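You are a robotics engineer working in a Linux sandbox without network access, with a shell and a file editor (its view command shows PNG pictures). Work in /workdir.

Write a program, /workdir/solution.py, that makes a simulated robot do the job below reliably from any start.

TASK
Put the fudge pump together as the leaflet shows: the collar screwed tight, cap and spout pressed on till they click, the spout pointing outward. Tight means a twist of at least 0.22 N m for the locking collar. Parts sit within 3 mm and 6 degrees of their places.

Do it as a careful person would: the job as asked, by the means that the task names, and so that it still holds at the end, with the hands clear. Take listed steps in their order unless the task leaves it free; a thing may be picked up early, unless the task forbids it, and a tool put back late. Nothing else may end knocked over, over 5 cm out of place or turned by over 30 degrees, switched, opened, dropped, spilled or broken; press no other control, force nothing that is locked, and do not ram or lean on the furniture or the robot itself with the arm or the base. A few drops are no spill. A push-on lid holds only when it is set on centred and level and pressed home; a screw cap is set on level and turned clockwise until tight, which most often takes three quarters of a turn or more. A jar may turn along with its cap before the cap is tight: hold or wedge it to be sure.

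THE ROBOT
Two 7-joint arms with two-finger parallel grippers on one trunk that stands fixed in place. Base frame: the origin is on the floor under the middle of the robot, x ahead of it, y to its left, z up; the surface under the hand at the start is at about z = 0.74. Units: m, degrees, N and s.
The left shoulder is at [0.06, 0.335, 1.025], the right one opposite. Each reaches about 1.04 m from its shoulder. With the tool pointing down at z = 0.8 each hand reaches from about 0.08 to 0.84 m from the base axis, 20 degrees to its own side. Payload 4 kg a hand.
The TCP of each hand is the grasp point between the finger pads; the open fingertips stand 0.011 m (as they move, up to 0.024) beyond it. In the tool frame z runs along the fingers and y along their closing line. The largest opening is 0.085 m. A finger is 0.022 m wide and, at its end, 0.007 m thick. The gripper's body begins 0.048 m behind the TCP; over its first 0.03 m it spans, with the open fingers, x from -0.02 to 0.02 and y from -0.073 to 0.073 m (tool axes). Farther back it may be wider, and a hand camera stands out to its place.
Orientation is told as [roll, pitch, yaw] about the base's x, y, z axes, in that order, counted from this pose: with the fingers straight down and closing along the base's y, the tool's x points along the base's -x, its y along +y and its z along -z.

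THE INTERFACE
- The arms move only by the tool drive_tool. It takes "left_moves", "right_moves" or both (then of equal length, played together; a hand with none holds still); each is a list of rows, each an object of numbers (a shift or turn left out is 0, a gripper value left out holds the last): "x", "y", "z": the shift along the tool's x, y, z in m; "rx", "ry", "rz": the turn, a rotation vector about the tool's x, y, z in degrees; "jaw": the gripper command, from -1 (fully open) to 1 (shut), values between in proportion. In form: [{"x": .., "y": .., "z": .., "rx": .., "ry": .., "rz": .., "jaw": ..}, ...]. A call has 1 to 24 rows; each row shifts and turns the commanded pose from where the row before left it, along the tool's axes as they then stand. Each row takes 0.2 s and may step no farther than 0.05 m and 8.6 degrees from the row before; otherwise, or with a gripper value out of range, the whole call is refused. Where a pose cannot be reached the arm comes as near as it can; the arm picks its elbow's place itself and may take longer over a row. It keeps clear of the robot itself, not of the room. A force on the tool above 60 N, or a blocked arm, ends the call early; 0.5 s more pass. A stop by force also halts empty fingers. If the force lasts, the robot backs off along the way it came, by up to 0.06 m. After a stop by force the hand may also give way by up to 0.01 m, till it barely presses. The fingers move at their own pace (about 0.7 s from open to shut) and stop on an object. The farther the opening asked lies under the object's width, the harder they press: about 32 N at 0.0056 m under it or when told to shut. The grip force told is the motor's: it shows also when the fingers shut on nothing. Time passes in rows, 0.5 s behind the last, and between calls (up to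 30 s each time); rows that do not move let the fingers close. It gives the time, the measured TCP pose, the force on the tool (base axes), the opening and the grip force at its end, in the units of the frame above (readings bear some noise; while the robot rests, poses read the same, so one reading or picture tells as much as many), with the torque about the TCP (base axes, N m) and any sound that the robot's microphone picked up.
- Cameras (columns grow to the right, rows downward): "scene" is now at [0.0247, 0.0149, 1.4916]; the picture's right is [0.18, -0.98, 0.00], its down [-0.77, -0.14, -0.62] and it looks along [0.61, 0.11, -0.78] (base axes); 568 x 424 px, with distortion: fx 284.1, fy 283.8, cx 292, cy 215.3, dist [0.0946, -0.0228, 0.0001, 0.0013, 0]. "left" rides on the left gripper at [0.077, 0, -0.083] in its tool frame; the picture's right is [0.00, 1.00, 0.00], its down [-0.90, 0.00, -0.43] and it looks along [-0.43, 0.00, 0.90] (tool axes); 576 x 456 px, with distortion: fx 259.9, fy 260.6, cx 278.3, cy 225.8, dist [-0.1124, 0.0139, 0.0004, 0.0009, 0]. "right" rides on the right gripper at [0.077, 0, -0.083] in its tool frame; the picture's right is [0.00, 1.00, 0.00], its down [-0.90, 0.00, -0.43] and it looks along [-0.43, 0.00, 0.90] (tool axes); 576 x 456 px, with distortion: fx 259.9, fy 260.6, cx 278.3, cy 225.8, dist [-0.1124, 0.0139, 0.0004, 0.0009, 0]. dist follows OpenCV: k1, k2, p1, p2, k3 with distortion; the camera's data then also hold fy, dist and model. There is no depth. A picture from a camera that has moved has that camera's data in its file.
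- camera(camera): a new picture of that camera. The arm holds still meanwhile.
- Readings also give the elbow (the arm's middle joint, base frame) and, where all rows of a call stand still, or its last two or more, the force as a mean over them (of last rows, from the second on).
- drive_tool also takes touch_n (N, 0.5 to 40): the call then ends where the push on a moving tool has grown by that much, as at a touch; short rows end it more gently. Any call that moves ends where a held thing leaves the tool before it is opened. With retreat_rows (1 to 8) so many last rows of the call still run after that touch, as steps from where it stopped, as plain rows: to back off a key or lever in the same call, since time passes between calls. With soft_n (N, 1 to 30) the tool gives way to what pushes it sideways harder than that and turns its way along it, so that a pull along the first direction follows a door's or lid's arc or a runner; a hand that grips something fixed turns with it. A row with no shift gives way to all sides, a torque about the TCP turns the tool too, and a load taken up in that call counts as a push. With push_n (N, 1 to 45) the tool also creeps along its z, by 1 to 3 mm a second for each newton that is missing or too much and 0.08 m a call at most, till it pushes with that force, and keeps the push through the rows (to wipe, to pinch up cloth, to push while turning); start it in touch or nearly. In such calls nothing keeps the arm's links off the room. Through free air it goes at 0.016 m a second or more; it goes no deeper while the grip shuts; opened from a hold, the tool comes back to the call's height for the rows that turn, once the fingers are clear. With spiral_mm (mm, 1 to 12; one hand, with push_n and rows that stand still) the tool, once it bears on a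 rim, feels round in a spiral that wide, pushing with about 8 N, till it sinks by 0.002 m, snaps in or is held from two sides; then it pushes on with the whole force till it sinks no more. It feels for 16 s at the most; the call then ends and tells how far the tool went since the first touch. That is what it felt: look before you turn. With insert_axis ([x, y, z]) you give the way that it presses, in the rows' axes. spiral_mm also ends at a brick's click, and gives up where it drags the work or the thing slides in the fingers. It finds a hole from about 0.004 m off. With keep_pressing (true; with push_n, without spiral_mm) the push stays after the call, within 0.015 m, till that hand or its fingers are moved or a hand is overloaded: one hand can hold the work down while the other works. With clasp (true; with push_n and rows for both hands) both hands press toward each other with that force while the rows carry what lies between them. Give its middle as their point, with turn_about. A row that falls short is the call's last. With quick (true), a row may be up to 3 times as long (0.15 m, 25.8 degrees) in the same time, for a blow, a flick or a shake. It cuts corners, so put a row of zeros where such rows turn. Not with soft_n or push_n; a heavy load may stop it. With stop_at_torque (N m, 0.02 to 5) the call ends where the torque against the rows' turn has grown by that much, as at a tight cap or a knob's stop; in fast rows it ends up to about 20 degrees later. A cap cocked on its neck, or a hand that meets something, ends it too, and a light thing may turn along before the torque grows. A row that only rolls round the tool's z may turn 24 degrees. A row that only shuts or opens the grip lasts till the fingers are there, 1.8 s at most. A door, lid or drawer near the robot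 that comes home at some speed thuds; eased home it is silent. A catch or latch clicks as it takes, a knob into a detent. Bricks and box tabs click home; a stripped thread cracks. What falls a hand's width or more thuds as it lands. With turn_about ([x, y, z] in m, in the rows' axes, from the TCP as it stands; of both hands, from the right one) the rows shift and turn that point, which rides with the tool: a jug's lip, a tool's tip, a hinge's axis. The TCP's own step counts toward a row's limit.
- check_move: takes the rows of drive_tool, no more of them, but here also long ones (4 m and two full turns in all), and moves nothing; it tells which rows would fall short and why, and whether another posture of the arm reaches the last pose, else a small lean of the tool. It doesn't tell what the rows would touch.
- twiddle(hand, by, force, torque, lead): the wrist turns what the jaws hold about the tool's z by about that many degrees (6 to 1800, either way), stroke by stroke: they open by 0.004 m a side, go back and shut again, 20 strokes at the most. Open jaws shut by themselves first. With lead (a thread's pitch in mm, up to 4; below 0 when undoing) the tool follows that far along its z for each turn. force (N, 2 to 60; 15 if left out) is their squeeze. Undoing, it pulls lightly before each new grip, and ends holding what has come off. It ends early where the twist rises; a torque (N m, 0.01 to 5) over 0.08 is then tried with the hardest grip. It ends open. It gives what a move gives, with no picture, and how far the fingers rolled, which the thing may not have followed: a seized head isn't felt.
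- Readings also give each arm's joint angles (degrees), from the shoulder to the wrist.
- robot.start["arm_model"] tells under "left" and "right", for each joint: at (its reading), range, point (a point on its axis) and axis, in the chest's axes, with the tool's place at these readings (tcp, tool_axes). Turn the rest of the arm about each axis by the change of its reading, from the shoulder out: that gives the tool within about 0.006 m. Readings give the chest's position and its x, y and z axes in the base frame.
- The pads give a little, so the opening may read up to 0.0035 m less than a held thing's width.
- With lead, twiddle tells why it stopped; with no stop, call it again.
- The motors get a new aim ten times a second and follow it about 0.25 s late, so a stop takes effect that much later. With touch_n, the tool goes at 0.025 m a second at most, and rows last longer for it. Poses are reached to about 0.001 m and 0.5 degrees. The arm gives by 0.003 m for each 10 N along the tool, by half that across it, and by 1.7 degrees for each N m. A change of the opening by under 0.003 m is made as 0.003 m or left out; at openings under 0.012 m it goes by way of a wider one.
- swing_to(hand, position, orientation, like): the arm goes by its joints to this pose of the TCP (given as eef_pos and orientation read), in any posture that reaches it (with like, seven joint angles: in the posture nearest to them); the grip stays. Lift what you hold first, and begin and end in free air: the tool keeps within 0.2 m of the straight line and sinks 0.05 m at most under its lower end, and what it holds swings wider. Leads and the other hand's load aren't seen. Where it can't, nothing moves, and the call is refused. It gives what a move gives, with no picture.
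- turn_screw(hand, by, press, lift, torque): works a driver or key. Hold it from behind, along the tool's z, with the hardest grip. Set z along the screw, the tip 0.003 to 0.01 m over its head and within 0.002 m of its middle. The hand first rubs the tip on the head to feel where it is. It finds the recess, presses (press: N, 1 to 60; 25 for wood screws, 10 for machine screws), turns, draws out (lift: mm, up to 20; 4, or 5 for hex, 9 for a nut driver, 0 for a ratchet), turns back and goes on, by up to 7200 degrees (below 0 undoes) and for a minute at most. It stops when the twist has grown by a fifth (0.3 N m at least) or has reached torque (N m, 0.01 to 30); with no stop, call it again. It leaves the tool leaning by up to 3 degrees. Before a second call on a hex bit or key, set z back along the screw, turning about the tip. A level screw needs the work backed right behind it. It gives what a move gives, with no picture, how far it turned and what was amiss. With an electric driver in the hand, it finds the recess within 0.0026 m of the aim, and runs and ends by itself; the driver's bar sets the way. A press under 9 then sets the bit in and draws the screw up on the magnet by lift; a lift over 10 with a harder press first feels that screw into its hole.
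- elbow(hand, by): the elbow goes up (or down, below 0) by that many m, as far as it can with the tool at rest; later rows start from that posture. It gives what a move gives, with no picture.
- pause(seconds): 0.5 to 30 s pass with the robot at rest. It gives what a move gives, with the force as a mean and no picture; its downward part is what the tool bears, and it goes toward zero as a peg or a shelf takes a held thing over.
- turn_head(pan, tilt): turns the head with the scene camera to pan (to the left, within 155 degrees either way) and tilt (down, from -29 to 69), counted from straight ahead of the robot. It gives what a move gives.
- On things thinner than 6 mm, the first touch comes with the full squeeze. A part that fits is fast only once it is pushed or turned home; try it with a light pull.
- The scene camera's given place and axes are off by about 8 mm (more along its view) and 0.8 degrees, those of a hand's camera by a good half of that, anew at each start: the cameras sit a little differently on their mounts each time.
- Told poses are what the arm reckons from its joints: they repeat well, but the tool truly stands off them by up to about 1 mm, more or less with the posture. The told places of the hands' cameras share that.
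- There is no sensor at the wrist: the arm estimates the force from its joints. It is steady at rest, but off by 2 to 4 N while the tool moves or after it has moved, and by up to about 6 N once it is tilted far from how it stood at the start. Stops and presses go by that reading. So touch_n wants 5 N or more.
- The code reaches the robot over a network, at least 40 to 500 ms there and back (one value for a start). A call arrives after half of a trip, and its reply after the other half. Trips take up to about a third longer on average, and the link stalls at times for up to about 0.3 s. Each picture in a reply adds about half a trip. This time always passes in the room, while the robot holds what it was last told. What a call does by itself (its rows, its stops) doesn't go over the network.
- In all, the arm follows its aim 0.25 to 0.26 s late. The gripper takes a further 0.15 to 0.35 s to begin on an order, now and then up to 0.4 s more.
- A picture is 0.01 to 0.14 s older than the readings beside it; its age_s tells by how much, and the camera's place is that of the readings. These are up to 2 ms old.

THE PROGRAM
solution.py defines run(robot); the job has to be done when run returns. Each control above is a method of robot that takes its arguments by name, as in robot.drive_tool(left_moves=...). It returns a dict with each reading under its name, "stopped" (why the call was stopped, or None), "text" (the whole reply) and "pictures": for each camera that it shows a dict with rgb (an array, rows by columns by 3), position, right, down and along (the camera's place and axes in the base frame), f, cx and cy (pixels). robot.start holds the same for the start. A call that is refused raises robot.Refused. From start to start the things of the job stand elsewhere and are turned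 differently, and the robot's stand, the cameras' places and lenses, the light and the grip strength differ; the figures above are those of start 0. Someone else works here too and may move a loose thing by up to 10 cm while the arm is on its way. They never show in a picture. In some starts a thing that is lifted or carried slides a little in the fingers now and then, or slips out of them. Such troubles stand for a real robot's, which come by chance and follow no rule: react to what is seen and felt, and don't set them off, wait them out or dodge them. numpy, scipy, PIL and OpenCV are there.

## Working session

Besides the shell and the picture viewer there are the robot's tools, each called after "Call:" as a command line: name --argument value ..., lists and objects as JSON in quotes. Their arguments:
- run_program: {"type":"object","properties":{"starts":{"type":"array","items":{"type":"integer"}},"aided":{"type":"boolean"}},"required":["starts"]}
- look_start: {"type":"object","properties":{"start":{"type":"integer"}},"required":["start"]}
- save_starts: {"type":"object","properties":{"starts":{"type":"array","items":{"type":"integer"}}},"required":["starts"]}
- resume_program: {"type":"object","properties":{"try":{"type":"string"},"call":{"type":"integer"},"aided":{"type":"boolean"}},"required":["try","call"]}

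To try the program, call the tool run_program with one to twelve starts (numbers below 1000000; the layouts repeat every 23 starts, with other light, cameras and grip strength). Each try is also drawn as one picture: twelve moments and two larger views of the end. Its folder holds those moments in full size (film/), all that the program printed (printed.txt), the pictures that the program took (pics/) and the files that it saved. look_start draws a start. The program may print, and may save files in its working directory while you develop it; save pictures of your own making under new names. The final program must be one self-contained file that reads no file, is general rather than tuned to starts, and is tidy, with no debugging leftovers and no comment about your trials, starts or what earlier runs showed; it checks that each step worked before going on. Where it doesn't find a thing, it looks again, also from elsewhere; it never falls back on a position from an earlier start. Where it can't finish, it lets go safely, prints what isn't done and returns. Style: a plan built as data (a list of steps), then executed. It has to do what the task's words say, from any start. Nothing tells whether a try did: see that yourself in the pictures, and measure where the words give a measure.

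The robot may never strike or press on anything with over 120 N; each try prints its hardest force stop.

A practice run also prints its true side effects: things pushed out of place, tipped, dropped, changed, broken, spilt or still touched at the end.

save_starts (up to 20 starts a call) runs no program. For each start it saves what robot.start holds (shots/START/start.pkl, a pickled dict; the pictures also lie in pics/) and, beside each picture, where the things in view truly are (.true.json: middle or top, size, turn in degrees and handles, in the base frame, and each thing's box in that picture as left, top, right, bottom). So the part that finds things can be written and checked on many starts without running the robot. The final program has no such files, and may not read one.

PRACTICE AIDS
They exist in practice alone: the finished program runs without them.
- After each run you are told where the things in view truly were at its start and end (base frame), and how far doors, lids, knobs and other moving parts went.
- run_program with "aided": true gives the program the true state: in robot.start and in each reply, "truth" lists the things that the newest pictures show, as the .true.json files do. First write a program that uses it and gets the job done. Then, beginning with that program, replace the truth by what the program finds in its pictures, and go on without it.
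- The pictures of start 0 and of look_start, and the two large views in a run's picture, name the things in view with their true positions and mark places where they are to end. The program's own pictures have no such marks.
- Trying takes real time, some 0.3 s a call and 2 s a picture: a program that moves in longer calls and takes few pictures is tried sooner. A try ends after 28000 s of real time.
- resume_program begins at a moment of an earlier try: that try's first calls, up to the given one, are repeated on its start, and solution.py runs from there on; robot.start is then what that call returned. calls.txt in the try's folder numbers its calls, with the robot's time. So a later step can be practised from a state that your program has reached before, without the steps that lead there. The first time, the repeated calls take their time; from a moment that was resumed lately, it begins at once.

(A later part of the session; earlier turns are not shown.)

```bash
cd /workdir && wc -l src/* && cat dev/devtail.py && cat src/25_search*
```

```text
  100 src/00_geometry.py
  231 src/10_shapes.py
  225 src/20_vision.py
  285 src/25_search.py
  236 src/30_arm.py
  194 src/40_planning.py
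  435 src/50_job.py
   83 src/60_plan.py
 1789 total


# ======== development only
import pickle as _pk, time as _tm
np.set_printoptions(precision=1, suppress=True, linewidth=250)
_LOG=[]; _TXT=open('trace.txt','w'); _ST={'step':'','truth':{},'n':0,'job':None}
def _say(*a):
    print(*a,file=_TXT,flush=True)
def _truth(r):
    for t in r.get('truth') or []: _ST['truth'][t['name']]=t
_call=Arm.call
def _c(self,control,**a):
    _ST['n']+=1
    try: s=_call(self,control,**a)
    except Setback as e: _ST['n']-=1; raise
    r=self.reply; h=self.side; m=a.get(h+'_moves'); ex={k:v for k,v in a.items() if k not in(h+'_moves','hand','position','orientation','like','seconds','insert_axis')}
    if 'push_n' in a and r.get('truth'): ex['T']=[(t['yaw'],t['centre'][2]) for t in r['truth'] if t['name'] in('locking collar','pump body')]
    if s: s=s.replace(' hand)',')').replace('the force on the tool changed by as much as was asked','TOUCH').replace('the torque grew by the amount asked','TORQUE').split('; the comm')[0]
    if control!='pause' or r.get('heard'):
        _say(f"  {_ST['n']} t{r['time']:.0f} {h[0]} {control[:5]}",len(m) if m else '',('jaw' if m and 'jaw' in m[0] else ''),ex or '',self.pose[:3,3]*1000,'F',self.read('contact_force'),'Mz %.2f'%self.read('moment')[2],'w %.1f'%(self.opening*1000),(s or '')[:90],r.get('heard') or '',self.joints.round().astype(int) if control=='swing_to' else '')
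    return s
Arm.call=_c
def _pic(self):
    self.rest(); _ST['n']+=1
    r=self.robot.camera(camera=self.side); p=r['pictures'][self.side]; _truth(r)
    q=dict(p); q['rgb']=cv2.imencode('.png',p['rgb'])[1]
    job=_ST['job']
    e=dict(n=_ST['n'],step=_ST['step'],side=self.side,pic=q,tool=self.pose,mount=self.mount,w=self.opening,truth=r.get('truth'),load=self.load and self.load.name,held=self.held,poses={t.name:None if t.pose is None else t.pose.copy() for t in job.scene.things})
    with open('looks.pkl','ab') as f: _pk.dump(e,f)
    _say(f"  {_ST['n']} picture"); return p
Arm.picture=_pic
_TN={'body':'pump body','cover':'pump cover','cap':'plunger cap','collar':'locking collar','plunger':'pump plunger','spout':'pump spout','spring':'pump spring','small board':'small drying board','large board':'large drying board'}
def _err(th,pose=None):
    pose=th.pose if pose is None else pose
    ts=[t for t in _ST['last'] if t['name']==_TN.get(th.name) or ('ball' in th.name and 'ball' in t['name']) or (th.name.endswith(' ring') and 'portion' in t['name'])] if _ST.get('last') else []
    if pose is None or not ts: return 'at %s'%(None if pose is None else pose[:3,3]*1000)
    def d(t): return (carry(pose,np.array([(.024,0,.035) if 'spout' in t['name'] else (0,0,.008) if 'ball' in t['name'] else (0,0,t['size'][2]/2)]))[0]-t['centre'])*1000
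    t=min(ts,key=lambda t:np.linalg.norm(d(t)))
    return f"err {d(t)} tilt {tilt(pose):.1f}/{t['tilt']}"+('' if th.round and th.name!='body' else f" yaw {wrapped(heading(pose[:3,0])-t['yaw']):.1f}")
_tr=_truth
def _truth(r):
    if r.get('truth'):
        keep=[t for t in _ST.get('last',[]) if t['name'] not in [u['name'] for u in r['truth']]]
        _ST['last']=r['truth']+keep
_cl=climbed
def climbed(*a,**k):
    r=_cl(*a,**k); _ST['score']=r[1].max(); return r
_se=searched
def searched(thing,views,area,floor):
    t=_tm.time(); p,s=_se(thing,views,area,floor); _say(f' searched {thing.name} {len(views)}v {np.ptp(area,axis=0)[0]:.2f} score {s.max(initial=0):.2f}',_err(thing,p[s.argmax()]) if len(p) else None,f'{_tm.time()-t:.1f}s'); return p,s
def _wrap(cls,name,after):
    f=getattr(cls,name)
    def g(self,*a,**k):
        t=_tm.time(); r=f(self,*a,**k); x=after(self,r,*a,**k)
        if x: _say(' '+name,x,f'{_tm.time()-t:.1f}s' if cls is Planner else '')
        return r
    setattr(cls,name,g)
_wrap(Scene,'refit',lambda s,r,th,v:f'{th.name} {_err(th)}')
_wrap(Scene,'gone',lambda s,r,th,v:r and th.name)
_wrap(Fitter,'sight_load',lambda s,r,arm,v:f'{arm.load.name} {_err(arm.load)} like {likeness(arm.load.shape,arm.load.pose[None],[v],1.)[0]:.2f} held {arm.held[:3,3]*1000} {np.degrees(np.arctan2(arm.held[0,2],-arm.held[2,2])):.1f}')
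_wrap(Fitter,'rod_offset',lambda s,r,v:f"{r*1000} {_err(s.scene.named['plunger'],shift(r/2)@s.pump.pose@shift((-.012,0,.072)))}")
_wrap(Fitter,'sight_seat',lambda s,r,p:f'{p.name} score {_ST["score"]:.2f} '+('None' if r is None else f'dz {r[0]*1000:.1f} yaw {r[1]:.1f} {_err(p)}'))
_wrap(Fitter,'wind',lambda s,r,arm,ax,idle:f'{r} idle {idle:.2f}')
_wrap(Arm,'above',lambda s,r,t:f'{r*1000:.1f}')
_wrap(Planner,'picking',lambda s,r,p,aside=False:f'{p.name} aside={aside} NONE' if not r else f'{p.name} aside={aside} {r[0].arm.side} cost {r[0].cost:.1f} swivel {r[0].swivel} w {r[1].width} lean {np.degrees(np.arctan2((inverse(r[0].tool)@r[2])[0,2],-(inverse(r[0].tool)@r[2])[2,2])):.0f} bearing {heading(r[0].tool[:3,0]+r[0].tool[:3,2]):.0f}')
_att=attempt
def attempt(job,step,tries=6):
    _ST['job']=job; _ST['step']=step[0]; _say('==',step[0],_ST['n'])
    with open('states.pkl','ab') as f: _pk.dump(dict(n=_ST['n'],step=step[0],poses={t.name:t.pose for t in job.scene.things},mounts=[a.mount for a in job.arms],parked=[a.parked for a in job.arms],seats={t.name:t.seat is SMALL_VALVE[0] for t in job.scene.named.values()}),f)
    if STOP and step[0].startswith(STOP): raise SystemExit
    return _att(job,step,min(tries,TRIES))
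_init=Setback.__init__
def _si(self,m): _say(' SETBACK',m[:200]); _init(self,m)
Setback.__init__=_si
_run=run
def run(robot):
    try:
        if RESUME: return _resume(robot)
        _run(robot)
    except SystemExit: pass
def _resume(robot):
    job,steps=Fitter(robot,inventory()),list(PLAN); st=RESUME; _ST['n']=st['n']
    while steps[0][0]!=st['step']:
        w,p,a=steps.pop(0)
        if p:
            part=job.scene.named[p]; job.scene.things.remove(part)
            if not part.seat.drops: job.pump.shape=job.pump.shape.plus(part.shape,part.seat.local(part.seat.home))
    for t in job.scene.things: t.pose=None if st['poses'][t.name] is None else np.array(st['poses'][t.name])
    for a,m,p in zip(job.arms,st['mounts'],st['parked']): a.mount=np.array(m); a.parked=p
    while steps and attempt(job,steps[0]): steps.pop(0)
    attempt(job,LAST_STEP,3); print('left',len(steps))
# ---------------------------------------------------------------- finding things

FLAT_SIGMAS = (2, 2, 0.3, 0.01, 0.01, 2)    # how well the pose of an upright thing is known, in mm and degrees


@dataclass(eq=False)
class Handle:
    """A round stretch by which a part can be held; in mm and degrees."""
    width: float
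    span: tuple              # its lower and upper end
    lows: tuple              # heights to try for the pads' lowest corner
    lean: float = None       # the lean of the hand that suits the pump best; none: only for moving the part aside
    rests: tuple = (0,)      # tilts of the stretch at which the part can be set down, the best first
    bearings: tuple = ()     # the sides from which to take it, the best first; none: from any side
    foot: tuple = (0, 0, 0)  # where its heights count from, in the part's frame
    pitch: float = 0         # how far it is turned from the part's z toward its x

    @property
    def pose(self):
        return frame(turn(Y, self.pitch), np.multiply(self.foot, MM))

    @property
    def middle(self):
        return carry(self.pose, np.mean(self.span) * MM * Z[None])[0]

    def fits(self, opening):
        return abs(opening - self.width * MM) < 4 * MM

    def levers(self, points):
        """How far points of the part lie beside this stretch."""
        return np.linalg.norm(carry(inverse(self.pose), points)[:, :2], axis=1)

    def squared(self, held):
        """The part's pose in the tool frame once the pads have centred this stretch between them."""
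        axis, middle = (held @ self.pose)[:3, 2], carry(held, self.middle[None])[0]
        rotation = aligned(axis, unit(axis * (1, 0, 1))) @ held[:3, :3]
        return frame(rotation, middle * (1, 0, 1) - rotation @ self.middle)


@dataclass
class Goal:
    """Poses that will do for a part, their costs, and from how far above it comes down."""
    poses: np.ndarray
    costs: np.ndarray
    rise: float


@dataclass(frozen=True)
class Seat:
    """Where a part goes, in the frame of the pump's body; in mm and degrees."""
    x: float
    home: float              # height of its foot in the finished pump
    mouths: tuple            # heights at which it has to be threaded in or on
    let_go: float = None     # height at which the hand leaves it, if not at home
    drops: bool = False      # it falls from there, into the body
    click: float = 0         # force that presses it home as it is set on, in N
    sure: float = 0.3        # the likeness from which it counts as seen there
    play: float = 3          # how high over home it may be seen
    feel: bool = True        # it may be rubbed round on a rim to find its way
    yaws: tuple = tuple(range(0, 360, 15))
    yaw_cost: float = 0

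    @property
    def end(self):
        return self.home if self.let_go is None else self.let_go

    @property
    def snag(self):
        """A part that stops this far short, in m, bears on a rim."""
        return np.clip((self.mouths[-1] - self.end) / 2, 3.5, 8) * MM

    def local(self, height, yaw=0):
        return shift(np.array([self.x, 0, height]) * MM) @ spin(yaw)


@dataclass(eq=False)
class Thing:
    """A thing on the table: how to search for it, how to hold it, and where it was last seen."""
    name: str
    shape: Shape
    anchor: tuple            # its most telling point, in mm
    tilts: tuple = (0,)      # how it may rest, as turns about its x
    rolls: int = 1           # headings to try about its own z
    grid: float = 3.0        # search step in mm
    facing: float = 180      # how far its x may point from straight ahead
    sure: float = 0.22       # the likeness from which it counts as seen
    handles: tuple = ()
    seat: Seat = None
    round: bool = True       # turning it about its z changes nothing that matters
    flips: bool = False      # either end may be up
    wiry: bool = False       # it is too fine to be made out between the fingers, so it is only fitted from upright
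    key: Shape = None        # the piece of it that shows how the pump is turned, once it is on its seat
    gripped: Shape = None    # how it looks between the fingers, if not as on the table
    pose: np.ndarray = None
    clicked: bool = False
    vain: tuple = ()         # places where it seemed to be, but was not to be had

    @property
    def pivot(self):
        return np.multiply(self.anchor, MM)

    @property
    def place(self):
        return carry(self.pose, self.pivot[None])[0]

    def forget(self):
        self.vain, self.pose = (*self.vain, self.place), None

    def rests(self):
        """Poses in which it may rest with its anchor over the origin."""
        rolled = turn(Z, np.arange(self.rolls) * 360 / self.rolls)
        rotations = []
        for angle in self.tilts:
            if angle == 0:
                rotations += list(rolled)
            elif 0 < angle < 20:
                rotations += [turn(turn(Z, way) @ X, angle) @ roll for way in range(0, 360, 60) for roll in rolled]
            else:
                ways = max(self.rolls, int(np.ptp(self.shape.skin[:, 2]) / MM / 3) + 4)
                rotations += list(turn(Z, np.arange(ways) * 360 / ways) @ turn(X, angle))
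        rotations = np.array([rotation for rotation in rotations if abs(heading(rotation[:, 0])) <= self.facing])
        places = -rotations @ self.pivot
        places[:, 2] = -(rotations @ self.shape.skin.T)[:, 2].min(1)
        return frame(rotations, places)


def presence(thing, points, views):
    """How much the pictures hint at such a thing around points, in the fainter views that show them."""
    levels = np.full((len(views), len(points)), np.nan)
    for level, view in zip(levels, views):
        pixels = view.lens.pixels(carry(inverse(view.pose), points))
        found = view.at(view.evidence(thing.shape.colour, thing.grid ** 2 / 2), pixels)
        level[:] = np.where(found[:, 3] > 0, found[:, 2] / view.ONE, np.nan)
    levels, counts = np.sort(levels, 0), np.isfinite(levels).sum(0)
    return np.where(counts >= min(2, len(views)), levels[np.maximum(counts - 1, 0) // 3, np.arange(len(points))], 0)


def distinct(poses, scores, pivot, count, apart):
    """The best poses, no two of them alike."""
    order = np.argsort(-scores)[:4000]
    marks = carry(poses[order], np.array([pivot, pivot + 0.02 * Z])).reshape(len(order), -1)
    chosen, left = [], np.ones(len(order), bool)
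    while left.any() and len(chosen) < count:
        chosen.append(np.argmax(left))
        left &= np.linalg.norm(marks - marks[chosen[-1]], axis=1) > apart
    return poses[order[chosen]]


def climbed(shape, poses, views, sigmas, blurs, pivot, axes=np.eye(3), stiffness=0.0):
    """Each pose moved uphill in likeness by ever finer random steps, and its likeness there."""
    random, drift = np.random.default_rng(0), np.zeros((len(poses), 1, 6))
    scales = np.r_[np.multiply(sigmas[:3], MM), np.radians(sigmas[3:])][:, None] * np.kron(np.eye(2), axes.T)
    for size, blur in zip(np.geomspace(1, 0.15, len(blurs)), blurs):
        steps = random.normal(size=(40, 6)) * size
        trials = drift + np.r_[steps, -steps]
        scores = likeness(shape, nudged(poses[:, None], trials @ scales, pivot).reshape(-1, 4, 4), views, blur, 64)
        losses = stiffness * (trials ** 2).sum(2) - scores.reshape(len(poses), -1)
        drift = np.take_along_axis(trials, np.argsort(losses, 1)[:, :8, None], 1).mean(1, keepdims=True)
    poses = nudged(poses, drift[:, 0] @ scales, pivot)
    return poses, likeness(shape, poses, views, blurs[-1])


def searched(thing, views, area, floor):
    """Likely poses of a thing resting in the area (low and high corner) or as it last did, and their likeness."""
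    places = np.stack(np.meshgrid(*[np.arange(a, b, thing.grid * MM) for a, b in zip(*area)]), -1).reshape(-1, 2)
    places, rests = np.c_[places, floor(places)], thing.rests()
    heights = carry(rests, thing.pivot[None])[:, 0, 2].round(2)
    shape, pivot, blur = thing.shape, thing.pivot, 0.7 * thing.grid

    def best_of(poses):
        return distinct(poses, likeness(shape, poses, views, blur, 32), pivot, 12, 3 * thing.grid * MM)

    poses = []
    for height in np.unique(heights):
        hints, these = presence(thing, places + height * Z, views), rests[heights == height]
        seeds = np.argsort(-hints)[:min(6000, 120000 // len(these), (hints > 0.01).sum())]
        if len(seeds):
            poses.append(best_of((shift(places[seeds])[:, None] @ these).reshape(-1, 4, 4)))
    if not poses:
        return np.zeros((0, 4, 4)), np.zeros(0)
    poses = best_of(np.concatenate(poses))
    if thing.pose is not None and carry(thing.pose, shape.skin)[:, 2].min() > TABLE - 3 * MM:
        poses = np.r_[poses, thing.pose[None]]
    swing = min(2 * np.degrees(thing.grid * MM / np.linalg.norm(shape.skin - pivot, axis=1).max()), 12)
    step, tipping, blurs = 0.8 * thing.grid, swing * any(thing.tilts), np.repeat([blur, blur, 1.4, 1.0], 3)
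    flat, flat_scores = climbed(shape, poses, views, (step, step, 0, 0, 0, swing), blurs, pivot)
    free, free_scores = climbed(shape, poses, views, (step, step, step, tipping, tipping, swing), blurs, pivot)
    lowest = carry(free, shape.skin)[..., 2].min(1)
    afloat = np.maximum(TABLE - 2 * MM - lowest, 0) + np.maximum(lowest - floor(free[:, :2, 3]) - 1.5 * BOARD, 0)
    square = np.where(tilt(flat).round() % 90 == 0, 1.1, 1)
    return np.r_[flat, free], np.r_[flat_scores * square, free_scores - 20 * afloat]


def unspun(old, new, pivot):
    """The pose nearest to the old one that has the new one's axis and place."""
    rotation = aligned(old[:3, 2], new[:3, 2]) @ old[:3, :3]
    return frame(rotation, carry(new, pivot[None])[0] - rotation @ pivot)


class Scene:
    """What stands where."""
    AREA = np.array([(0.33, -0.55), (0.92, 0.62)])

    def __init__(self, things):
        self.named = {thing.name: thing for thing in things}
        self.pump = self.named["body"]
        self.things = list(things)

    def known(self, skip=()):
        return [thing for thing in self.things if thing.pose is not None and thing not in skip]

    def floor(self, places, skip=()):
        """Height of the table, of a board, or of the pump's foot or cover at places."""
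        heights = np.full(len(places), TABLE)
        for thing, level in product(self.known(skip), (TABLE + BOARD, TABLE + 103 * MM)):
            if thing.shape.colour == "teal" or thing is self.pump:
                under = carry(inverse(thing.pose), np.c_[places, np.full(len(places), level - 1.5 * MM)])
                inside = thing.shape.distance(under) < 0
                heights[inside] = np.maximum(heights[inside], level)
        return heights

    def clearance(self, spheres, skip=()):
        """The least gap between each set of spheres and the table, the trunk or a thing; exact up to 30 mm."""
        centres, radii = spheres.reshape(-1, 4)[:, :3], spheres.reshape(-1, 4)[:, 3]
        gaps = np.minimum(centres[:, 2] - TABLE, np.hypot(centres[:, 0], centres[:, 1]) - 0.16) - radii
        for thing in self.known(skip):
            skin, near = carry(thing.pose, thing.shape.skin), np.arange(len(gaps))
            for k in (2, 1, 0):
                beyond = np.abs(centres[near, k] - (skin[:, k].min() + skin[:, k].max()) / 2) - np.ptp(skin[:, k]) / 2
                near = near[beyond < radii[near] + 0.03]
            distances = thing.shape.distance(carry(inverse(thing.pose), centres[near]))
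            gaps[near] = np.minimum(gaps[near], distances - radii[near])
        return gaps.reshape(spheres.shape[:-1]).min(-1)

    def room(self, tools, spheres, skip=()):
        """The clearance of spheres that ride with the tool, at each of its poses."""
        chunks = np.array_split(tools.reshape(-1, 4, 4), tools.size // 6400 + 1)
        gaps = [self.clearance(placed(chunk, spheres), skip) for chunk in chunks]
        return np.concatenate(gaps).reshape(tools.shape[:-2])

    def only(self, views, thing, *more):
        """The views, with all other things masked but the boards; for a lost thing, nothing as low as those."""
        others = [other for other in self.known([thing, *more]) if other.shape.colour != "teal"]
        return [view.exclude(others, TABLE + 1.5 * BOARD * bool(thing.vain)) for view in views]

    def overlap(self, thing, pose):
        """How deep a thing would cut into another at that pose; the boards' studs fit into all but a ball."""
        skin, depths = np.maximum(carry(pose, thing.shape.skin), (-1, -1, TABLE + BOARD / 2)), [0]
        for other in self.known([thing]):
            solids = 1 if other.shape.colour == "teal" and thing.shape is not BALL else None
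            depths.append(-other.shape.distance(carry(inverse(other.pose), skin), solids).min())
        return max(depths)

    def find(self, thing, views, nearby=False):
        """Searches the table, or only around the thing's last place; tells whether it was found."""
        areas = thing.place[:2] + np.multiply.outer((0.02, 0.14), [(-1, -1), (1, 1)]) if nearby else [self.AREA]
        masked, floor = self.only(views, thing), lambda places: self.floor(places, [thing])
        poses, scores = map(np.concatenate, zip(*[searched(thing, masked, area, floor) for area in areas]))
        scores = scores - [60 * max(self.overlap(thing, pose) - 1.5 * MM, 0) for pose in poses]
        poses, scores = poses[scores >= thing.sure], scores[scores >= thing.sure]
        if len(poses):
            for place in thing.vain:
                scores -= 0.15 * (np.linalg.norm(carry(poses, thing.pivot[None])[:, 0] - place, axis=1) < 0.015)
            thing.pose = poses[scores.argmax()]
            self.refit(thing, views)
        return bool(len(poses))

    def refit(self, thing, views):
        """Corrects a thing's pose by a few millimetres."""
        views, blurs = self.only(views, thing), np.repeat([3, 1.4, 1], 3)
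        sigmas = np.array(FLAT_SIGMAS if tilt(thing.pose) < 0.3 else (2, 2, 1.5, 3, 3, 3))
        rough = climbed(thing.shape, thing.pose[None], views, 2 * sigmas.round(), blurs, thing.pivot)[0][0]
        thing.pose = refined(thing.shape, rough, views, sigmas, thing.pivot)

    def gone(self, thing, views):
        """Whether the views show the thing's place, and not the thing."""
        views = [view for view in self.only(views, thing) if view.shows(carry(thing.pose, thing.shape.skin)) > 0.7]
        return bool(views) and likeness(thing.shape, thing.pose[None], views, 2.5)[0] < 0.4 * thing.sure

    def update(self, views, skip=()):
        """Follows whatever has been moved; tells whether anything was."""
        places = {thing: thing.place for thing in self.known(skip) if self.gone(thing, views)}
        for thing in places:
            self.find(thing, views, nearby=True)
        return any(np.linalg.norm(thing.place - place) > 6 * MM for thing, place in places.items())
```

```bash
cd /workdir && cat src/50_job*
```

```text
# ---------------------------------------------------------------- doing the job

TOUCH = 7             # the rise in force that counts as a touch, in N
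BEARING = 30          # how hard the hand bears on the collar while it turns it, in N
TIGHT = 0.5           # the rise in the torque reading from which the collar counts as tight, in N m
STROKE = 120          # how far the collar is turned in one grip, in degrees
LEAD = 2              # how far it sinks with each turn, in mm
PIPE = 12 * MM        # how thick the spout's pipe is


class Worker:
    """Gets about, looks at things, and takes and leaves them."""

    def __init__(self, robot, things):
        self.arms = [Arm(robot, "left"), Arm(robot, "right")]
        self.scene = Scene(things)
        self.pump = self.scene.pump
        self.planner = Planner(self.scene, self.arms)
        self.views = []

    def travel(self, arm, goal, swivel=0):
        for other in self.arms:
            if other is not arm:
                self.park(other)
        self.move(arm, goal, swivel)

    def move(self, arm, goal, swivel):
        *vias, last = self.planner.route(arm, goal, swivel)
        for via in vias:
            if min(np.abs(via - arm.joints).max(), np.abs(via - last).max()) > 1:
                arm.swing(via)
        arm.swing(last, goal)
        arm.rest()

    def park(self, arm):
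        if not arm.parked:
            self.move(arm, frame(leaning(0, 10), (0.36, 1.4 * arm.shoulder[1], 1.02)), 0)
            arm.parked = True

    def survey(self):
        """Pictures of the whole table."""
        views, height = [], 0.93 + max(self.pump.shape.skin[:, 2].max() - 0.12, 0)
        stops = [(0.41, 0.13), (0.56, 0.13), (0.71, 0.13), (0.71, 0.39), (0.56, 0.39), (0.41, 0.39)]
        for arm in self.arms:
            shots = []
            for x, y in stops:
                place = (x - 0.01 * self.planner.whim, 0.03 + y * np.sign(arm.shoulder[1]), height)
                self.travel(arm, frame(leaning(0, 10 + (x > 0.7) * (15 + 200 * (height - 0.93))), place))
                arm.open_wide()
                shots.append((arm.picture(), arm.pose))
            if arm.mount is MOUNT:
                arm.mount = calibrated_mount([picture for picture, _ in shots])
            views += [View(picture, tool, arm.mount, OPEN) for picture, tool in shots]
        return views

    def take_stock(self, *_):
        """Finds the things whose places are not known."""
        self.views = []
        views = self.survey()
        self.scene.update(views)
        for thing in self.scene.things:
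            if thing.pose is None:
                self.scene.find(thing, views)
        if self.pump.pose is None:
            raise Setback("the pump's body is not to be seen")

    def look_round(self, point, skip, count=3, straight=False):
        """New views of a point, by which all things in sight but those to skip are followed."""
        self.views = []
        for choice in self.planner.viewpoints(point, skip, count, straight):
            self.travel(choice.arm, choice.tool, choice.swivel)
            choice.arm.open_wide()
            self.views.append(choice.arm.look())
        if not self.views:
            raise Setback("there is no place to look from")
        self.scene.update(self.views, skip)

    def inspect(self, thing):
        """Finds a thing anew from close by: first where it was, then further off, then anywhere."""
        for _ in range(4):
            if thing.pose is None:
                self.take_stock()
            if thing.pose is None:
                break
            place = thing.place
            self.look_round(place, [thing])
            if not self.scene.find(thing, self.views, nearby=True):
                thing.forget()
            elif np.linalg.norm(thing.place - place) < 0.025:
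                return
        raise Setback(f"the {thing.name} is not to be seen")

    def sight_pump(self, views, part=None):
        """Corrects the pump's pose, by a seated part's key too; it may have been shoved a little."""
        pump = self.pump
        pump.pose[2, 3] = TABLE
        if self.scene.gone(pump, views):
            self.scene.find(pump, views, nearby=True)
            raise Setback("the pump has been moved")
        shape = pump.shape.plus(part.key, part.seat.local(part.seat.home)) if part else pump.shape
        views, blurs = self.scene.only(views, pump, part), np.repeat([5, 3, 1.5], 4)
        shoved, scores = climbed(shape, pump.pose @ spin([0, -8, 8]), views, (2.5, 2.5, 0, 0, 0, 3), blurs, pump.pivot)
        fits = np.array([refined(shape, start, views, FLAT_SIGMAS, pump.pivot)
                         for start in (pump.pose, shoved[scores.argmax()])])
        pump.pose = levelled(fits[np.argmax(likeness(shape, fits, views, 1.0, 256) - (0, 0.015))])

    def sight_load(self, arm, view):
        """Corrects where the held part sits between the fingers, which may have let it slide or swing."""
        part, pivot, views = arm.load, arm.handle.middle, [view.exclude([])]
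        if part.wiry:
            return
        shape, pose = part.gripped or part.shape, arm.pose @ arm.held
        closing, along = arm.pose[:3, 1], (pose @ arm.handle.pose)[:3, 2]
        axes = np.c_[np.cross(closing, along), closing, along]
        sigmas = np.array([3, 0.3, 2, 0.3, 6 * any(part.tilts), 4 * (not part.round)]) + 0.01
        swings = np.array([0, -1, 1, -2, 2] if any(part.tilts) else [0]) * 0.25
        swung, blurs = nudged(pose, np.outer(swings, np.r_[0, 0, 0, closing]), pivot), np.repeat([4, 2.5, 1.5], 4)
        slid, _ = climbed(shape.seen_from(pose, view), swung, views, sigmas, blurs, pivot, axes, stiffness=0.01)
        fits = [refined(shape, start, views, 0.4 * sigmas, pivot, axes) for start in (pose, *slid)]
        stayed, *moved = (likeness(shape.seen_from(fit, view), fit[None], views, 1.0)[0] for fit in fits)
        part.pose = fits[np.argmax([max(1.15 * stayed, stayed + 0.04), *moved - 0.08 * np.abs(swings)])]
        arm.held = inverse(arm.pose) @ part.pose

    def grasp(self, part, choice, handle, pose):
        """Comes to a handle, looks once more, shuts the fingers on it and lifts the part."""
        arm, part.pose = choice.arm, pose
        arm.jaw(handle.width * MM + SLACK)
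        self.travel(arm, backed(choice.tool, OUTLOOK), choice.swivel)
        view = arm.look()
        if self.scene.update([view], [part]) or self.scene.gone(part, [view]):
            raise Setback("something has been moved")
        self.scene.refit(part, self.views + [view])
        if part.round:
            part.pose = unspun(pose, part.pose, handle.middle)
        tool = unspun(pose, part.pose, handle.middle) @ inverse(pose) @ choice.tool
        arm.reach(backed(tool, 0.025), touch_n=TOUCH + 3)
        if arm.glide(tool, 0.005, touch_n=TOUCH + 1):
            if arm.miss(tool) > 3 * MM:
                raise Setback(f"the fingers met something on the way to the {part.name}")
            arm.glide(raised(arm.pose, 1.5 * MM))
        elif arm.miss(tool) > 0.8 * MM:
            arm.glide(tool)
        arm.jaw(0)
        if arm.opening < 4 * MM:
            part.forget()
        if not handle.fits(arm.opening):
            raise Setback(f"the fingers did not shut on the {part.name} as they should")
        arm.load, arm.handle, arm.misses = part, handle, 0
        arm.held = handle.squared(inverse(arm.pose) @ part.pose)
        self.lift(arm)
        return arm

    def lift(self, arm):
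        """Raises the hand straight up till it and its load are clear of everything."""
        rises = np.arange(0.03, 0.15, 0.01)
        clear = self.scene.room(raised(arm.pose, rises[:, None]), arm.bulk(), [arm.load]) > 4 * MM
        arm.glide(raised(arm.pose, rises[np.argmax(clear)]), 0.01)
        arm.check_load()

    def carry_over(self, arm, goal):
        """Brings the load to where the camera sees the goal; gives the index of the pose chosen."""
        choice = self.planner.placing(arm, arm.load, arm.handle, arm.held, goal)
        if not np.isfinite(choice.cost):
            arm.misses += 1
            raise Setback(f"the {arm.load.name} cannot be set down as it sits in the hand")
        self.travel(arm, stood_back(raised(goal.poses[choice.index], goal.rise) @ inverse(arm.held)), choice.swivel)
        arm.check_load()
        return choice.index

    def set_down(self, arm):
        """Leaves the load on a free place of the table."""
        goal = self.planner.table_goal(arm.load, arm.handle, arm.held)
        pose = goal.poses[self.carry_over(arm, goal)]
        self.sight_load(arm, arm.look())
        arm.reach(raised(pose, goal.rise) @ inverse(arm.held), 2 * MM)
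        idle = arm.upthrust()
        arm.glide(raised(pose, -4 * MM) @ inverse(arm.held), 0.003, touch_n=TOUCH)
        arm.release(idle)

    def move_aside(self, part):
        found = self.planner.picking(part, aside=True)
        if not found:
            part.forget()
            raise Setback(f"the {part.name} cannot be grasped where it seems to lie")
        self.set_down(self.grasp(part, *found))

    def holder(self, part):
        return next((arm for arm in self.arms if arm.load is part), None)

    def recover(self):
        """Notes what the hands still hold, and takes them back from whatever they are at."""
        for arm in self.arms:
            if arm.parked:
                continue
            arm.rest()
            hemmed = self.planner.gaps(arm, arm.joints[None])[0][0] < 0.012
            if arm.load:
                arm.load.pose = arm.pose @ arm.held
                if not arm.handle.fits(arm.opening):
                    arm.load.pose[2, 3], arm.load = TABLE, None
            if hemmed and arm.load:
                self.lift(arm)
            elif hemmed:
                arm.jaw(min(arm.opening + SLACK * arm.shut, OPEN))
                arm.glide(backed(arm.pose, STANDOFF), 0.01)

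    def stand_clear(self, *_):
        for arm in self.arms:
            if arm.load:
                self.set_down(arm)
        for arm in self.arms:
            self.park(arm)


class Fitter(Worker):
    """The actions that the plan names. Each can be run again after a setback, and leaves out what is done."""

    def on_seat(self, part, height, yaw=0):
        return self.pump.pose @ part.seat.local(height, yaw)

    def near_seat(self, part):
        """Whether a part was last known to be at its seat."""
        seated = carry(self.on_seat(part, 0), part.pivot[None])[0]
        places = part.vain if part.pose is None else [part.place]
        return any(np.linalg.norm((place - seated)[:2]) < 0.03 for place in places)

    def sight_seat(self, part):
        """Looks for a part on its seat; gives its height over home and its yaw, or None if it is not there."""
        seat, before = part.seat, part.pose
        yaw = 0 if before is None else heading(before[:3, 0]) - heading(self.pump.pose[:3, 0])
        part.pose = self.on_seat(part, seat.home, yaw)
        point = carry(part.pose, part.handles[0].middle[None])[0]
        self.look_round(point, [part, self.pump], 1 if seat.drops else 3, seat.drops)
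        stood = self.pump.pose
        self.sight_pump(self.views, part if part.key else None)
        home, views = self.on_seat(part, seat.home), [view.exclude([]) for view in self.views]
        shape = part.shape if seat.drops else part.shape.plus(self.pump.shape, inverse(seat.local(seat.home)), False)
        rises, yaws = (0,) if seat.drops else (0, 3, 6, 9), (0,) if part.round else range(0, 360, 6)
        starts = np.array([raised(home, rise * MM) @ spin(yaw) for rise in rises for yaw in yaws])
        starts = starts[np.argsort(-likeness(shape, starts, views, 2))[:4]]
        sigmas = (0.7, 0.7, 0 if seat.drops else 1.5, 0, 0, 0 if part.round else 3)
        fits, scores = climbed(shape, starts, views, sigmas, np.repeat([2, 1.4, 1], 3), np.zeros(3))
        fit = fits[np.argmax(scores - 6 * np.abs((fits - home)[:, 2, 3]))]
        rise = (fit - home)[2, 3]
        if scores.max() < seat.sure or not -5 * MM < rise < 10 * MM:
            part.pose, self.pump.pose = before, stood
            return None
        part.pose = fit
        return rise, wrapped(heading(fit[:3, 0]) - heading(home[:3, 0]))

    def take(self, part):
        """Grasps a part that is not on its seat yet, if need be by way of a free place on the table."""
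        seat, arm = part.seat, self.holder(part)
        if arm and arm.misses < 2:
            return
        if arm:
            self.set_down(arm)
        seen = self.near_seat(part) and self.sight_seat(part)
        highest = (seat.end - seat.home + max(seat.play, 3)) * MM
        if seen and seen[0] < highest and (part.clicked or not seat.click):
            return
        for _ in range(4):
            if not seen:
                self.inspect(part)
            found, seen = not (part.wiry and tilt(part.pose) > 30) and self.planner.picking(part), None
            if found:
                return self.grasp(part, *found)
            self.move_aside(part)
        raise Setback(f"the {part.name} cannot be brought to the pump")

    def gauge(self, ball):
        """The fingers tell which of the two balls it is, and so which the other is."""
        arm = self.holder(ball)
        for other in self.scene.things:
            if arm and other.shape is BALL:
                small = (arm.opening < arm.handle.width * MM) == (other is ball)
                other.seat, other.gripped = SMALL_VALVE if small else LARGE_VALVE

    def make_room(self, *_):
        """Moves aside the parts that the finished pump would hem in."""
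        finished = Thing("finished pump", FINISHED, (0, 0, 0), pose=self.pump.pose)
        for part in self.scene.known():
            if part.seat and np.linalg.norm((part.place - self.pump.place)[:2]) < 0.2:
                self.scene.things.append(finished)
                hemmed = not self.planner.picking(part, aside=True)
                self.scene.things.remove(finished)
                if hemmed:
                    self.inspect(part)
                    self.move_aside(part)

    def rod_offset(self, view):
        """How far the top of the plunger's rod stands beside the barrel's axis."""
        top = self.pump.pose @ shift(np.array([BARREL, 0, ROD_TOP]) * MM)
        fit = climbed(ROD, top[None], [view], (1.5, 1.5, 0, 0, 0, 0), (2, 2, 1.5, 1, 1), np.zeros(3))[0][0]
        return (refined(ROD, fit, [view], (1, 1, 0.2, 0.5, 0.5, 0.01), np.zeros(3)) - top)[:3, 3] * (1, 1, 0)

    def line_up(self, arm):
        """Brings the load to just over its last mouth; gives its yaw there."""
        part, seat = arm.load, arm.load.seat
        yaw = seat.yaws[self.carry_over(arm, self.planner.seat_goal(part, arm.handle, arm.held))]
        view = arm.look()
        self.sight_load(arm, view)
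        if len(seat.mouths) == 1:
            self.sight_pump([view])
        offset = shift(self.rod_offset(view) if seat.mouths == (ROD_TOP,) else np.zeros(3))
        for mouth in seat.mouths:
            arm.reach(offset @ self.on_seat(part, mouth + 9, yaw) @ inverse(arm.held))
            arm.check_load()
            if not seat.drops:
                view = arm.look()
                self.sight_load(arm, view)
            if mouth != seat.mouths[0]:
                self.pump.pose = levelled(refined(self.pump.shape, self.pump.pose, [view],
                                                  (1, 1, 0.2, 0.01, 0.01, 1), self.pump.pivot))
            arm.reach(offset @ self.on_seat(part, mouth + 4, yaw) @ inverse(arm.held), 0.4 * MM)
        return yaw

    def put(self, part):
        """Lowers a held part onto its seat and leaves it there."""
        arm, seat = self.holder(part), part.seat
        if not arm:
            return
        arm.misses += 1
        end = self.on_seat(part, seat.end, self.line_up(arm)) @ inverse(arm.held)
        idle, arm.sounds = arm.upthrust(), ""
        arm.glide(end if seat.drops else raised(end, -5 * MM), 0.003, touch_n=TOUCH)
        if arm.above(end) > 3 * MM and seat.feel and not arm.heard_click():
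            arm.feel()
        if seat.click and arm.above(end) < seat.snag:
            arm.press(seat.click)
        short, part.clicked = arm.above(end), arm.heard_click()
        if not part.clicked and (short > seat.snag or seat.click):
            arm.ease(idle)
            raise Setback(f"the {part.name} stopped {short / MM:.1f} mm short of its seat")
        arm.release(idle)

    def wind(self, arm, axis, idle):
        """Turns the gripped collar on by a stroke; tells whether it is tight.

        The torque reading is rough, so each stop is put to the test by a few small turns more.
        """
        start, left = heading(arm.pose[:3, 0]), STROKE
        arm.drive([{}] * 5, push_n=BEARING)
        while left > 10 and arm.orbit(axis, -left, push_n=BEARING, stop_at_torque=0.28):
            arm.drive([{}] * 5, push_n=BEARING)
            slack = min(idle, arm.torque())
            for _ in range(4):
                arm.orbit(axis, -4, push_n=BEARING)
                if arm.torque() - slack > TIGHT:
                    return True
            left = STROKE - (start - heading(arm.pose[:3, 0])) % 360
        return False

    def tighten(self, collar):
        """Screws the collar down, bearing on it so that the body cannot turn along."""
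        seat, handle = collar.seat, collar.handles[0]
        opening, yaws = handle.width * MM + 2 * SLACK, np.arange(0.0, 360, 15)
        grip = backed(frame(leaning(0, 0), (handle.span[0] + 1) * MM * Z), fingertip(handle.width * MM))
        stations = [self.on_seat(collar, seat.end, yaws - turned) @ grip for turned in np.linspace(0, STROKE + 12, 3)]
        costs = self.planner.crowding(stations[0], opening, [collar])
        choice = cheapest(self.planner.options(self.arms, [raised(stations[0], 0.025), *stations], costs))
        if not np.isfinite(choice.cost):
            raise Setback("the collar cannot be reached from above")
        arm, torques, tight = choice.arm, [], False
        arm.jaw(opening)
        self.travel(arm, choice.tool, choice.swivel)
        idle = arm.upthrust()
        for height in np.maximum(seat.end - np.arange(15) * STROKE / 360 * LEAD, seat.home):
            self.sight_pump([arm.look()])
            torques.append(arm.torque())
            arm.reach(self.on_seat(collar, height, yaws[choice.index]) @ grip, 0.8 * MM)
            torques.append(arm.torque())
            arm.jaw(0)
            if not handle.fits(arm.opening):
                raise Setback("the fingers did not shut on the collar")
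            tight = self.wind(arm, self.on_seat(collar, 0)[:3, 3], np.mean(torques))
            arm.ease(idle)
            arm.jaw(opening)
            if tight:
                break
        arm.glide(raised(arm.pose, 0.025), 0.01)
        if not tight:
            raise Setback("the collar does not come tight")

    def spout_grip(self, spout, yaw, by):
        """How to turn the seated spout by its level pipe: choice, tool pose, and whether it is to be pressed so."""
        centre = self.on_seat(spout, spout.seat.end)
        along, side, lean, roll = np.array(list(product((7, 20, 32), (0, 180), (0, 15, 30, -15), (0, 25, -25)))).T
        grips = frame(turn(X, roll) @ leaning(side, lean), np.c_[along, 0 * along, 0 * along + 62] * MM)
        stations = [centre @ spin(yaw + by * share) @ backed(grips, 8 * MM) for share in (0, 0.5, 1)]
        presses = (along == 7) & (roll == 0) & (by == -yaw)
        costs = 5 * ~presses + np.abs(lean) / 15 + np.abs(roll) / 15
        costs += sum(self.planner.crowding(station, PIPE + SLACK, [spout]) for station in stations)
        choice = cheapest(self.planner.options(self.arms, [backed(stations[0], STANDOFF), *stations], costs))
        if not np.isfinite(choice.cost):
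            raise Setback("the spout cannot be reached from above")
        return choice, stations[0][choice.index], presses[choice.index]

    def turn_spout(self, spout):
        """Turns the spout outward on its tube, and presses it home if the grip allows; tells whether it clicked."""
        seen = self.sight_seat(spout)
        if not seen:
            raise Setback("the spout is not on its tube")
        by = -np.clip(seen[1], -65, 65)
        choice, tool, presses = self.spout_grip(spout, seen[1], by)
        arm, centre = choice.arm, self.on_seat(spout, spout.seat.end)
        arm.jaw(PIPE + SLACK)
        self.travel(arm, choice.tool, choice.swivel)
        arm.reach(tool, step=0.006, touch_n=TOUCH + 3)
        idle, arm.sounds = arm.upthrust(), ""
        arm.jaw(0)
        if abs(arm.opening - PIPE) > 3 * MM:
            raise Setback("the fingers did not shut on the spout")
        arm.orbit(centre[:3, 3], by)
        arm.rest()
        if presses:
            arm.press(30)
            arm.ease(idle)
        arm.jaw(PIPE + SLACK)
        arm.glide(backed(arm.pose, STANDOFF), 0.01)
        spout.pose = centre @ spin(seen[1] + by)
        return arm.heard_click()

    def click_outward(self, spout):
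        if not any(self.turn_spout(spout) for _ in range(4)):
            raise Setback("the spout does not click")

    def accept(self, part):
        """Checks by sight that a part sits at home; from then on it counts as a piece of the pump."""
        seen = self.sight_seat(part)
        if not seen or seen[0] > part.seat.play * MM or abs(seen[1]) > 6 and not part.round:
            raise Setback(f"the {part.name} is not seen in its place")
        if not part.seat.drops:
            self.pump.shape = self.pump.shape.plus(part.shape, part.seat.local(part.seat.home))
        self.scene.things.remove(part)
```

```bash
cd /workdir && cat src/60_plan* && cat dev/ed.py dev/tr.sh dev/build.py && ls
```

```text
# ---------------------------------------------------------------- the plan

LARGE_VALVE = Seat(BARREL, 15, (NECK_TOP,), NECK_TOP + 1, drops=True, sure=1.1), Shape().ball(9)
SMALL_VALVE = Seat(TUBE, 94, (TUBE_TOP,), TUBE_TOP + 1, drops=True, sure=1.45), Shape().ball(7)


def inventory():
    """The things on the table, in the order in which they are searched for: the plainest to see first."""
    ring = dict(shape=RING, anchor=(0, 0, 7), tilts=(0, 30, 90), sure=0.3, flips=True,
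                handles=(Handle(25.7, (0, 14), (1.5, 3, 5), 35, (0, 180, 90)),))
    ball = dict(shape=BALL, anchor=(0, 0, 8), grid=2.5, sure=0.6, seat=LARGE_VALVE[0],
                handles=(Handle(15.8, (6, 9), (1.5, 3, 4.5), 0),))
    return [
        Thing("leaflet", LEAFLET, (20, 0, 40), rolls=120, grid=6, facing=30),
        Thing("small board", SMALL_BOARD, (0, 0, 8), rolls=60, grid=7),
        Thing("large board", LARGE_BOARD, (0, 0, 8), rolls=60, grid=7),
        Thing("body", BODY, (BARREL, 0, NECK_TOP), rolls=24, grid=5),
        Thing("cover", COVER, (-54.5, 0, 12), (0, 9), rolls=36, grid=5, round=False, key=COVER,
              seat=Seat(BARREL + 6.5, 100, (ROD_TOP, NECK_TOP), feel=False, yaws=(0,)),
              handles=(Handle(14.8, (3, 19), (4.3, 7), 6, foot=(-54.5, 0, 0),
                              bearings=(0, 20, -20, 40, -40, 180, 160, -160, 140, -140)),)),
        Thing("first ring", seat=Seat(BARREL, 138, (ROD_TOP,)), **ring),
        Thing("second ring", seat=Seat(BARREL, 152, (ROD_TOP,)), **ring),
        Thing("cap", CAP, (0, 0, 23), (0, 70, 180), sure=0.3, seat=Seat(BARREL, 176, (ROD_TOP,), click=16),
              handles=(Handle(37.1, (18, 28), (10, 13), 35, (0, 70)), Handle(22.6, (0, 17), (-6, -9), None, (70,)))),
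        Thing("collar", COLLAR, (0, 0, 25), (0, 10, 110, 180), grid=4,
              seat=Seat(BARREL, 104, (ROD_TOP,), 110, play=1.2),
              handles=(Handle(39.2, (20, 34), (21, 23), 35, (0, 90)), Handle(53.2, (0, 19), (2, -6), None, (0, 90)))),
        Thing("plunger", PLUNGER, (0, 0, 9), (0, 96), seat=Seat(BARREL, 72, (NECK_TOP,), play=6),
              handles=(Handle(11.5, (70, 116), (75, 92), 5, (0, 96)), Handle(11.5, (20, 70), (24, 40), None, (0, 96)),
                       Handle(33.8, (0, 18), (-2, 2), None, (96,)))),
        Thing("spout", SPOUT, (0, 0, 10), (101, -101), rolls=45, round=False, key=RISER,
              seat=Seat(TUBE, 104, (TUBE_TOP,), 105.5, sure=0.25, yaws=tuple(range(-90, 91, 15)), yaw_cost=0.015),
              handles=(Handle(28.8, (1, 21), (3, 6), 82, (100,)), Handle(11.9, (22, 50), (25,), 82, (100,)),
                       Handle(11.9, (10, 42), (12, 18), None, (90,), foot=(0, 0, 61.6), pitch=87.7))),
        Thing("spring", SPRING, (0, 0, 25), (0, 90), rolls=3, sure=0.28, flips=True, wiry=True,
              seat=Seat(BARREL, 22, (NECK_TOP,), 91, drops=True, sure=0.4),
              handles=(Handle(33.1, (25, 50), (30, 34), 35, (0, 180, 90)),)),
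        Thing("first ball", **ball),
        Thing("second ball", **ball),
    ]


# The leaflet's steps: what is to be done, with which part, and by which actions.
PLAN = [
    ("find the parts", None, ("take_stock",)),
    ("drop one valve ball in", "first ball", ("take", "gauge", "put", "accept")),
    ("drop the other valve ball in", "second ball", ("take", "gauge", "put", "accept")),
    ("put the spring in", "spring", ("take", "put", "accept")),
    ("put the plunger in", "plunger", ("take", "put", "accept")),
    ("make room round the pump", None, ("make_room",)),
    ("put the cover on", "cover", ("take", "put", "accept")),
    ("screw the collar on tight", "collar", ("take", "put", "tighten", "accept")),
    ("put the first ring on", "first ring", ("take", "put", "accept")),
    ("put the second ring on", "second ring", ("take", "put", "accept")),
    ("press the cap on", "cap", ("take", "put", "accept")),
    ("press the spout on, pointing outward", "spout", ("take", "put", "click_outward", "accept")),
]
LAST_STEP = ("take the hands away", None, ("stand_clear",))


def attempt(fitter, step, tries=10):
    """Carries a step out, trying again after setbacks; tells whether it is done."""
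    what, name, actions = step
    for count in range(tries):
        try:
            fitter.planner.whim = 0.7 * min(count, 5)
            fitter.recover()
            for action in actions:
                getattr(fitter, action)(fitter.scene.named.get(name))
            return True
        except Setback as setback:
            print(f"{what}: {setback}")
    return False


def run(robot):
    fitter, steps = Fitter(robot, inventory()), list(PLAN)
    while steps and attempt(fitter, steps[0]):
        steps.pop(0)
    if not attempt(fitter, LAST_STEP, 3):
        print("The hands could not be taken away.")
    print("Not done: " + "; ".join(step[0] for step in steps) if steps else "The pump is put together.")
def edit(p,*pairs):
    p='/workdir/src/'+p; s=open(p).read()
    for a,b in pairs:
        assert s.count(a)==1,(p,a,s.count(a)); s=s.replace(a,b)
    open(p,'w').write(s)
def between(p,a,b,new):
    p='/workdir/src/'+p; s=open(p).read(); i=s.index(a); j=s.index(b,i) if b else len(s); open(p,'w').write(s[:i]+new+s[j:])
#!/bin/bash
# tr.sh run step [width]: the trace of one step
awk -v p="== $2" 'index($0,"== ")==1{on=index($0,p)==1} on' /workdir/runs/$1/trace.txt | sed -E 's/ +/ /g; s/\[ /[/g; s/ \]/]/g; s/ Mz [-0-9.]+//' | cut -c1-${3:-150}
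import glob,sys,pickle,numpy as np
# build.py [final] | [STOP=..] [TRIES=..] [RESUME=run:step-prefix]
s='\n\n\n'.join(open(f).read().strip('\n') for f in sorted(glob.glob('/workdir/src/*.py')))+'\n'
o=dict(a.split('=',1) for a in sys.argv[1:] if '=' in a)
def stream(f):
    with open(f,'rb') as h:
        while True:
            try: yield pickle.load(h)
            except EOFError: return
if 'final' not in sys.argv:
    R=None
    if 'RESUME' in o:
        run,pre=o['RESUME'].split(':'); R=[x for x in stream(f'/workdir/runs/{run}/states.pkl') if x['step'].startswith(pre)][0]
        R['poses']={k:None if v is None else v.tolist() for k,v in R['poses'].items()}; R['mounts']=[m.tolist() for m in R['mounts']]; print('resume at call',R['n'])
    s+=open('/workdir/dev/devtail.py').read()+f"\nSTOP={o.get('STOP','')!r}\nTRIES={o.get('TRIES',6)}\nRESUME={R!r}\n"
open('/workdir/solution.py','w').write(s); compile(s,'solution.py','exec'); print(s.count('\n'),'lines')
dev
dump.py
pics
runs
shots
solution.py
src
start0
```

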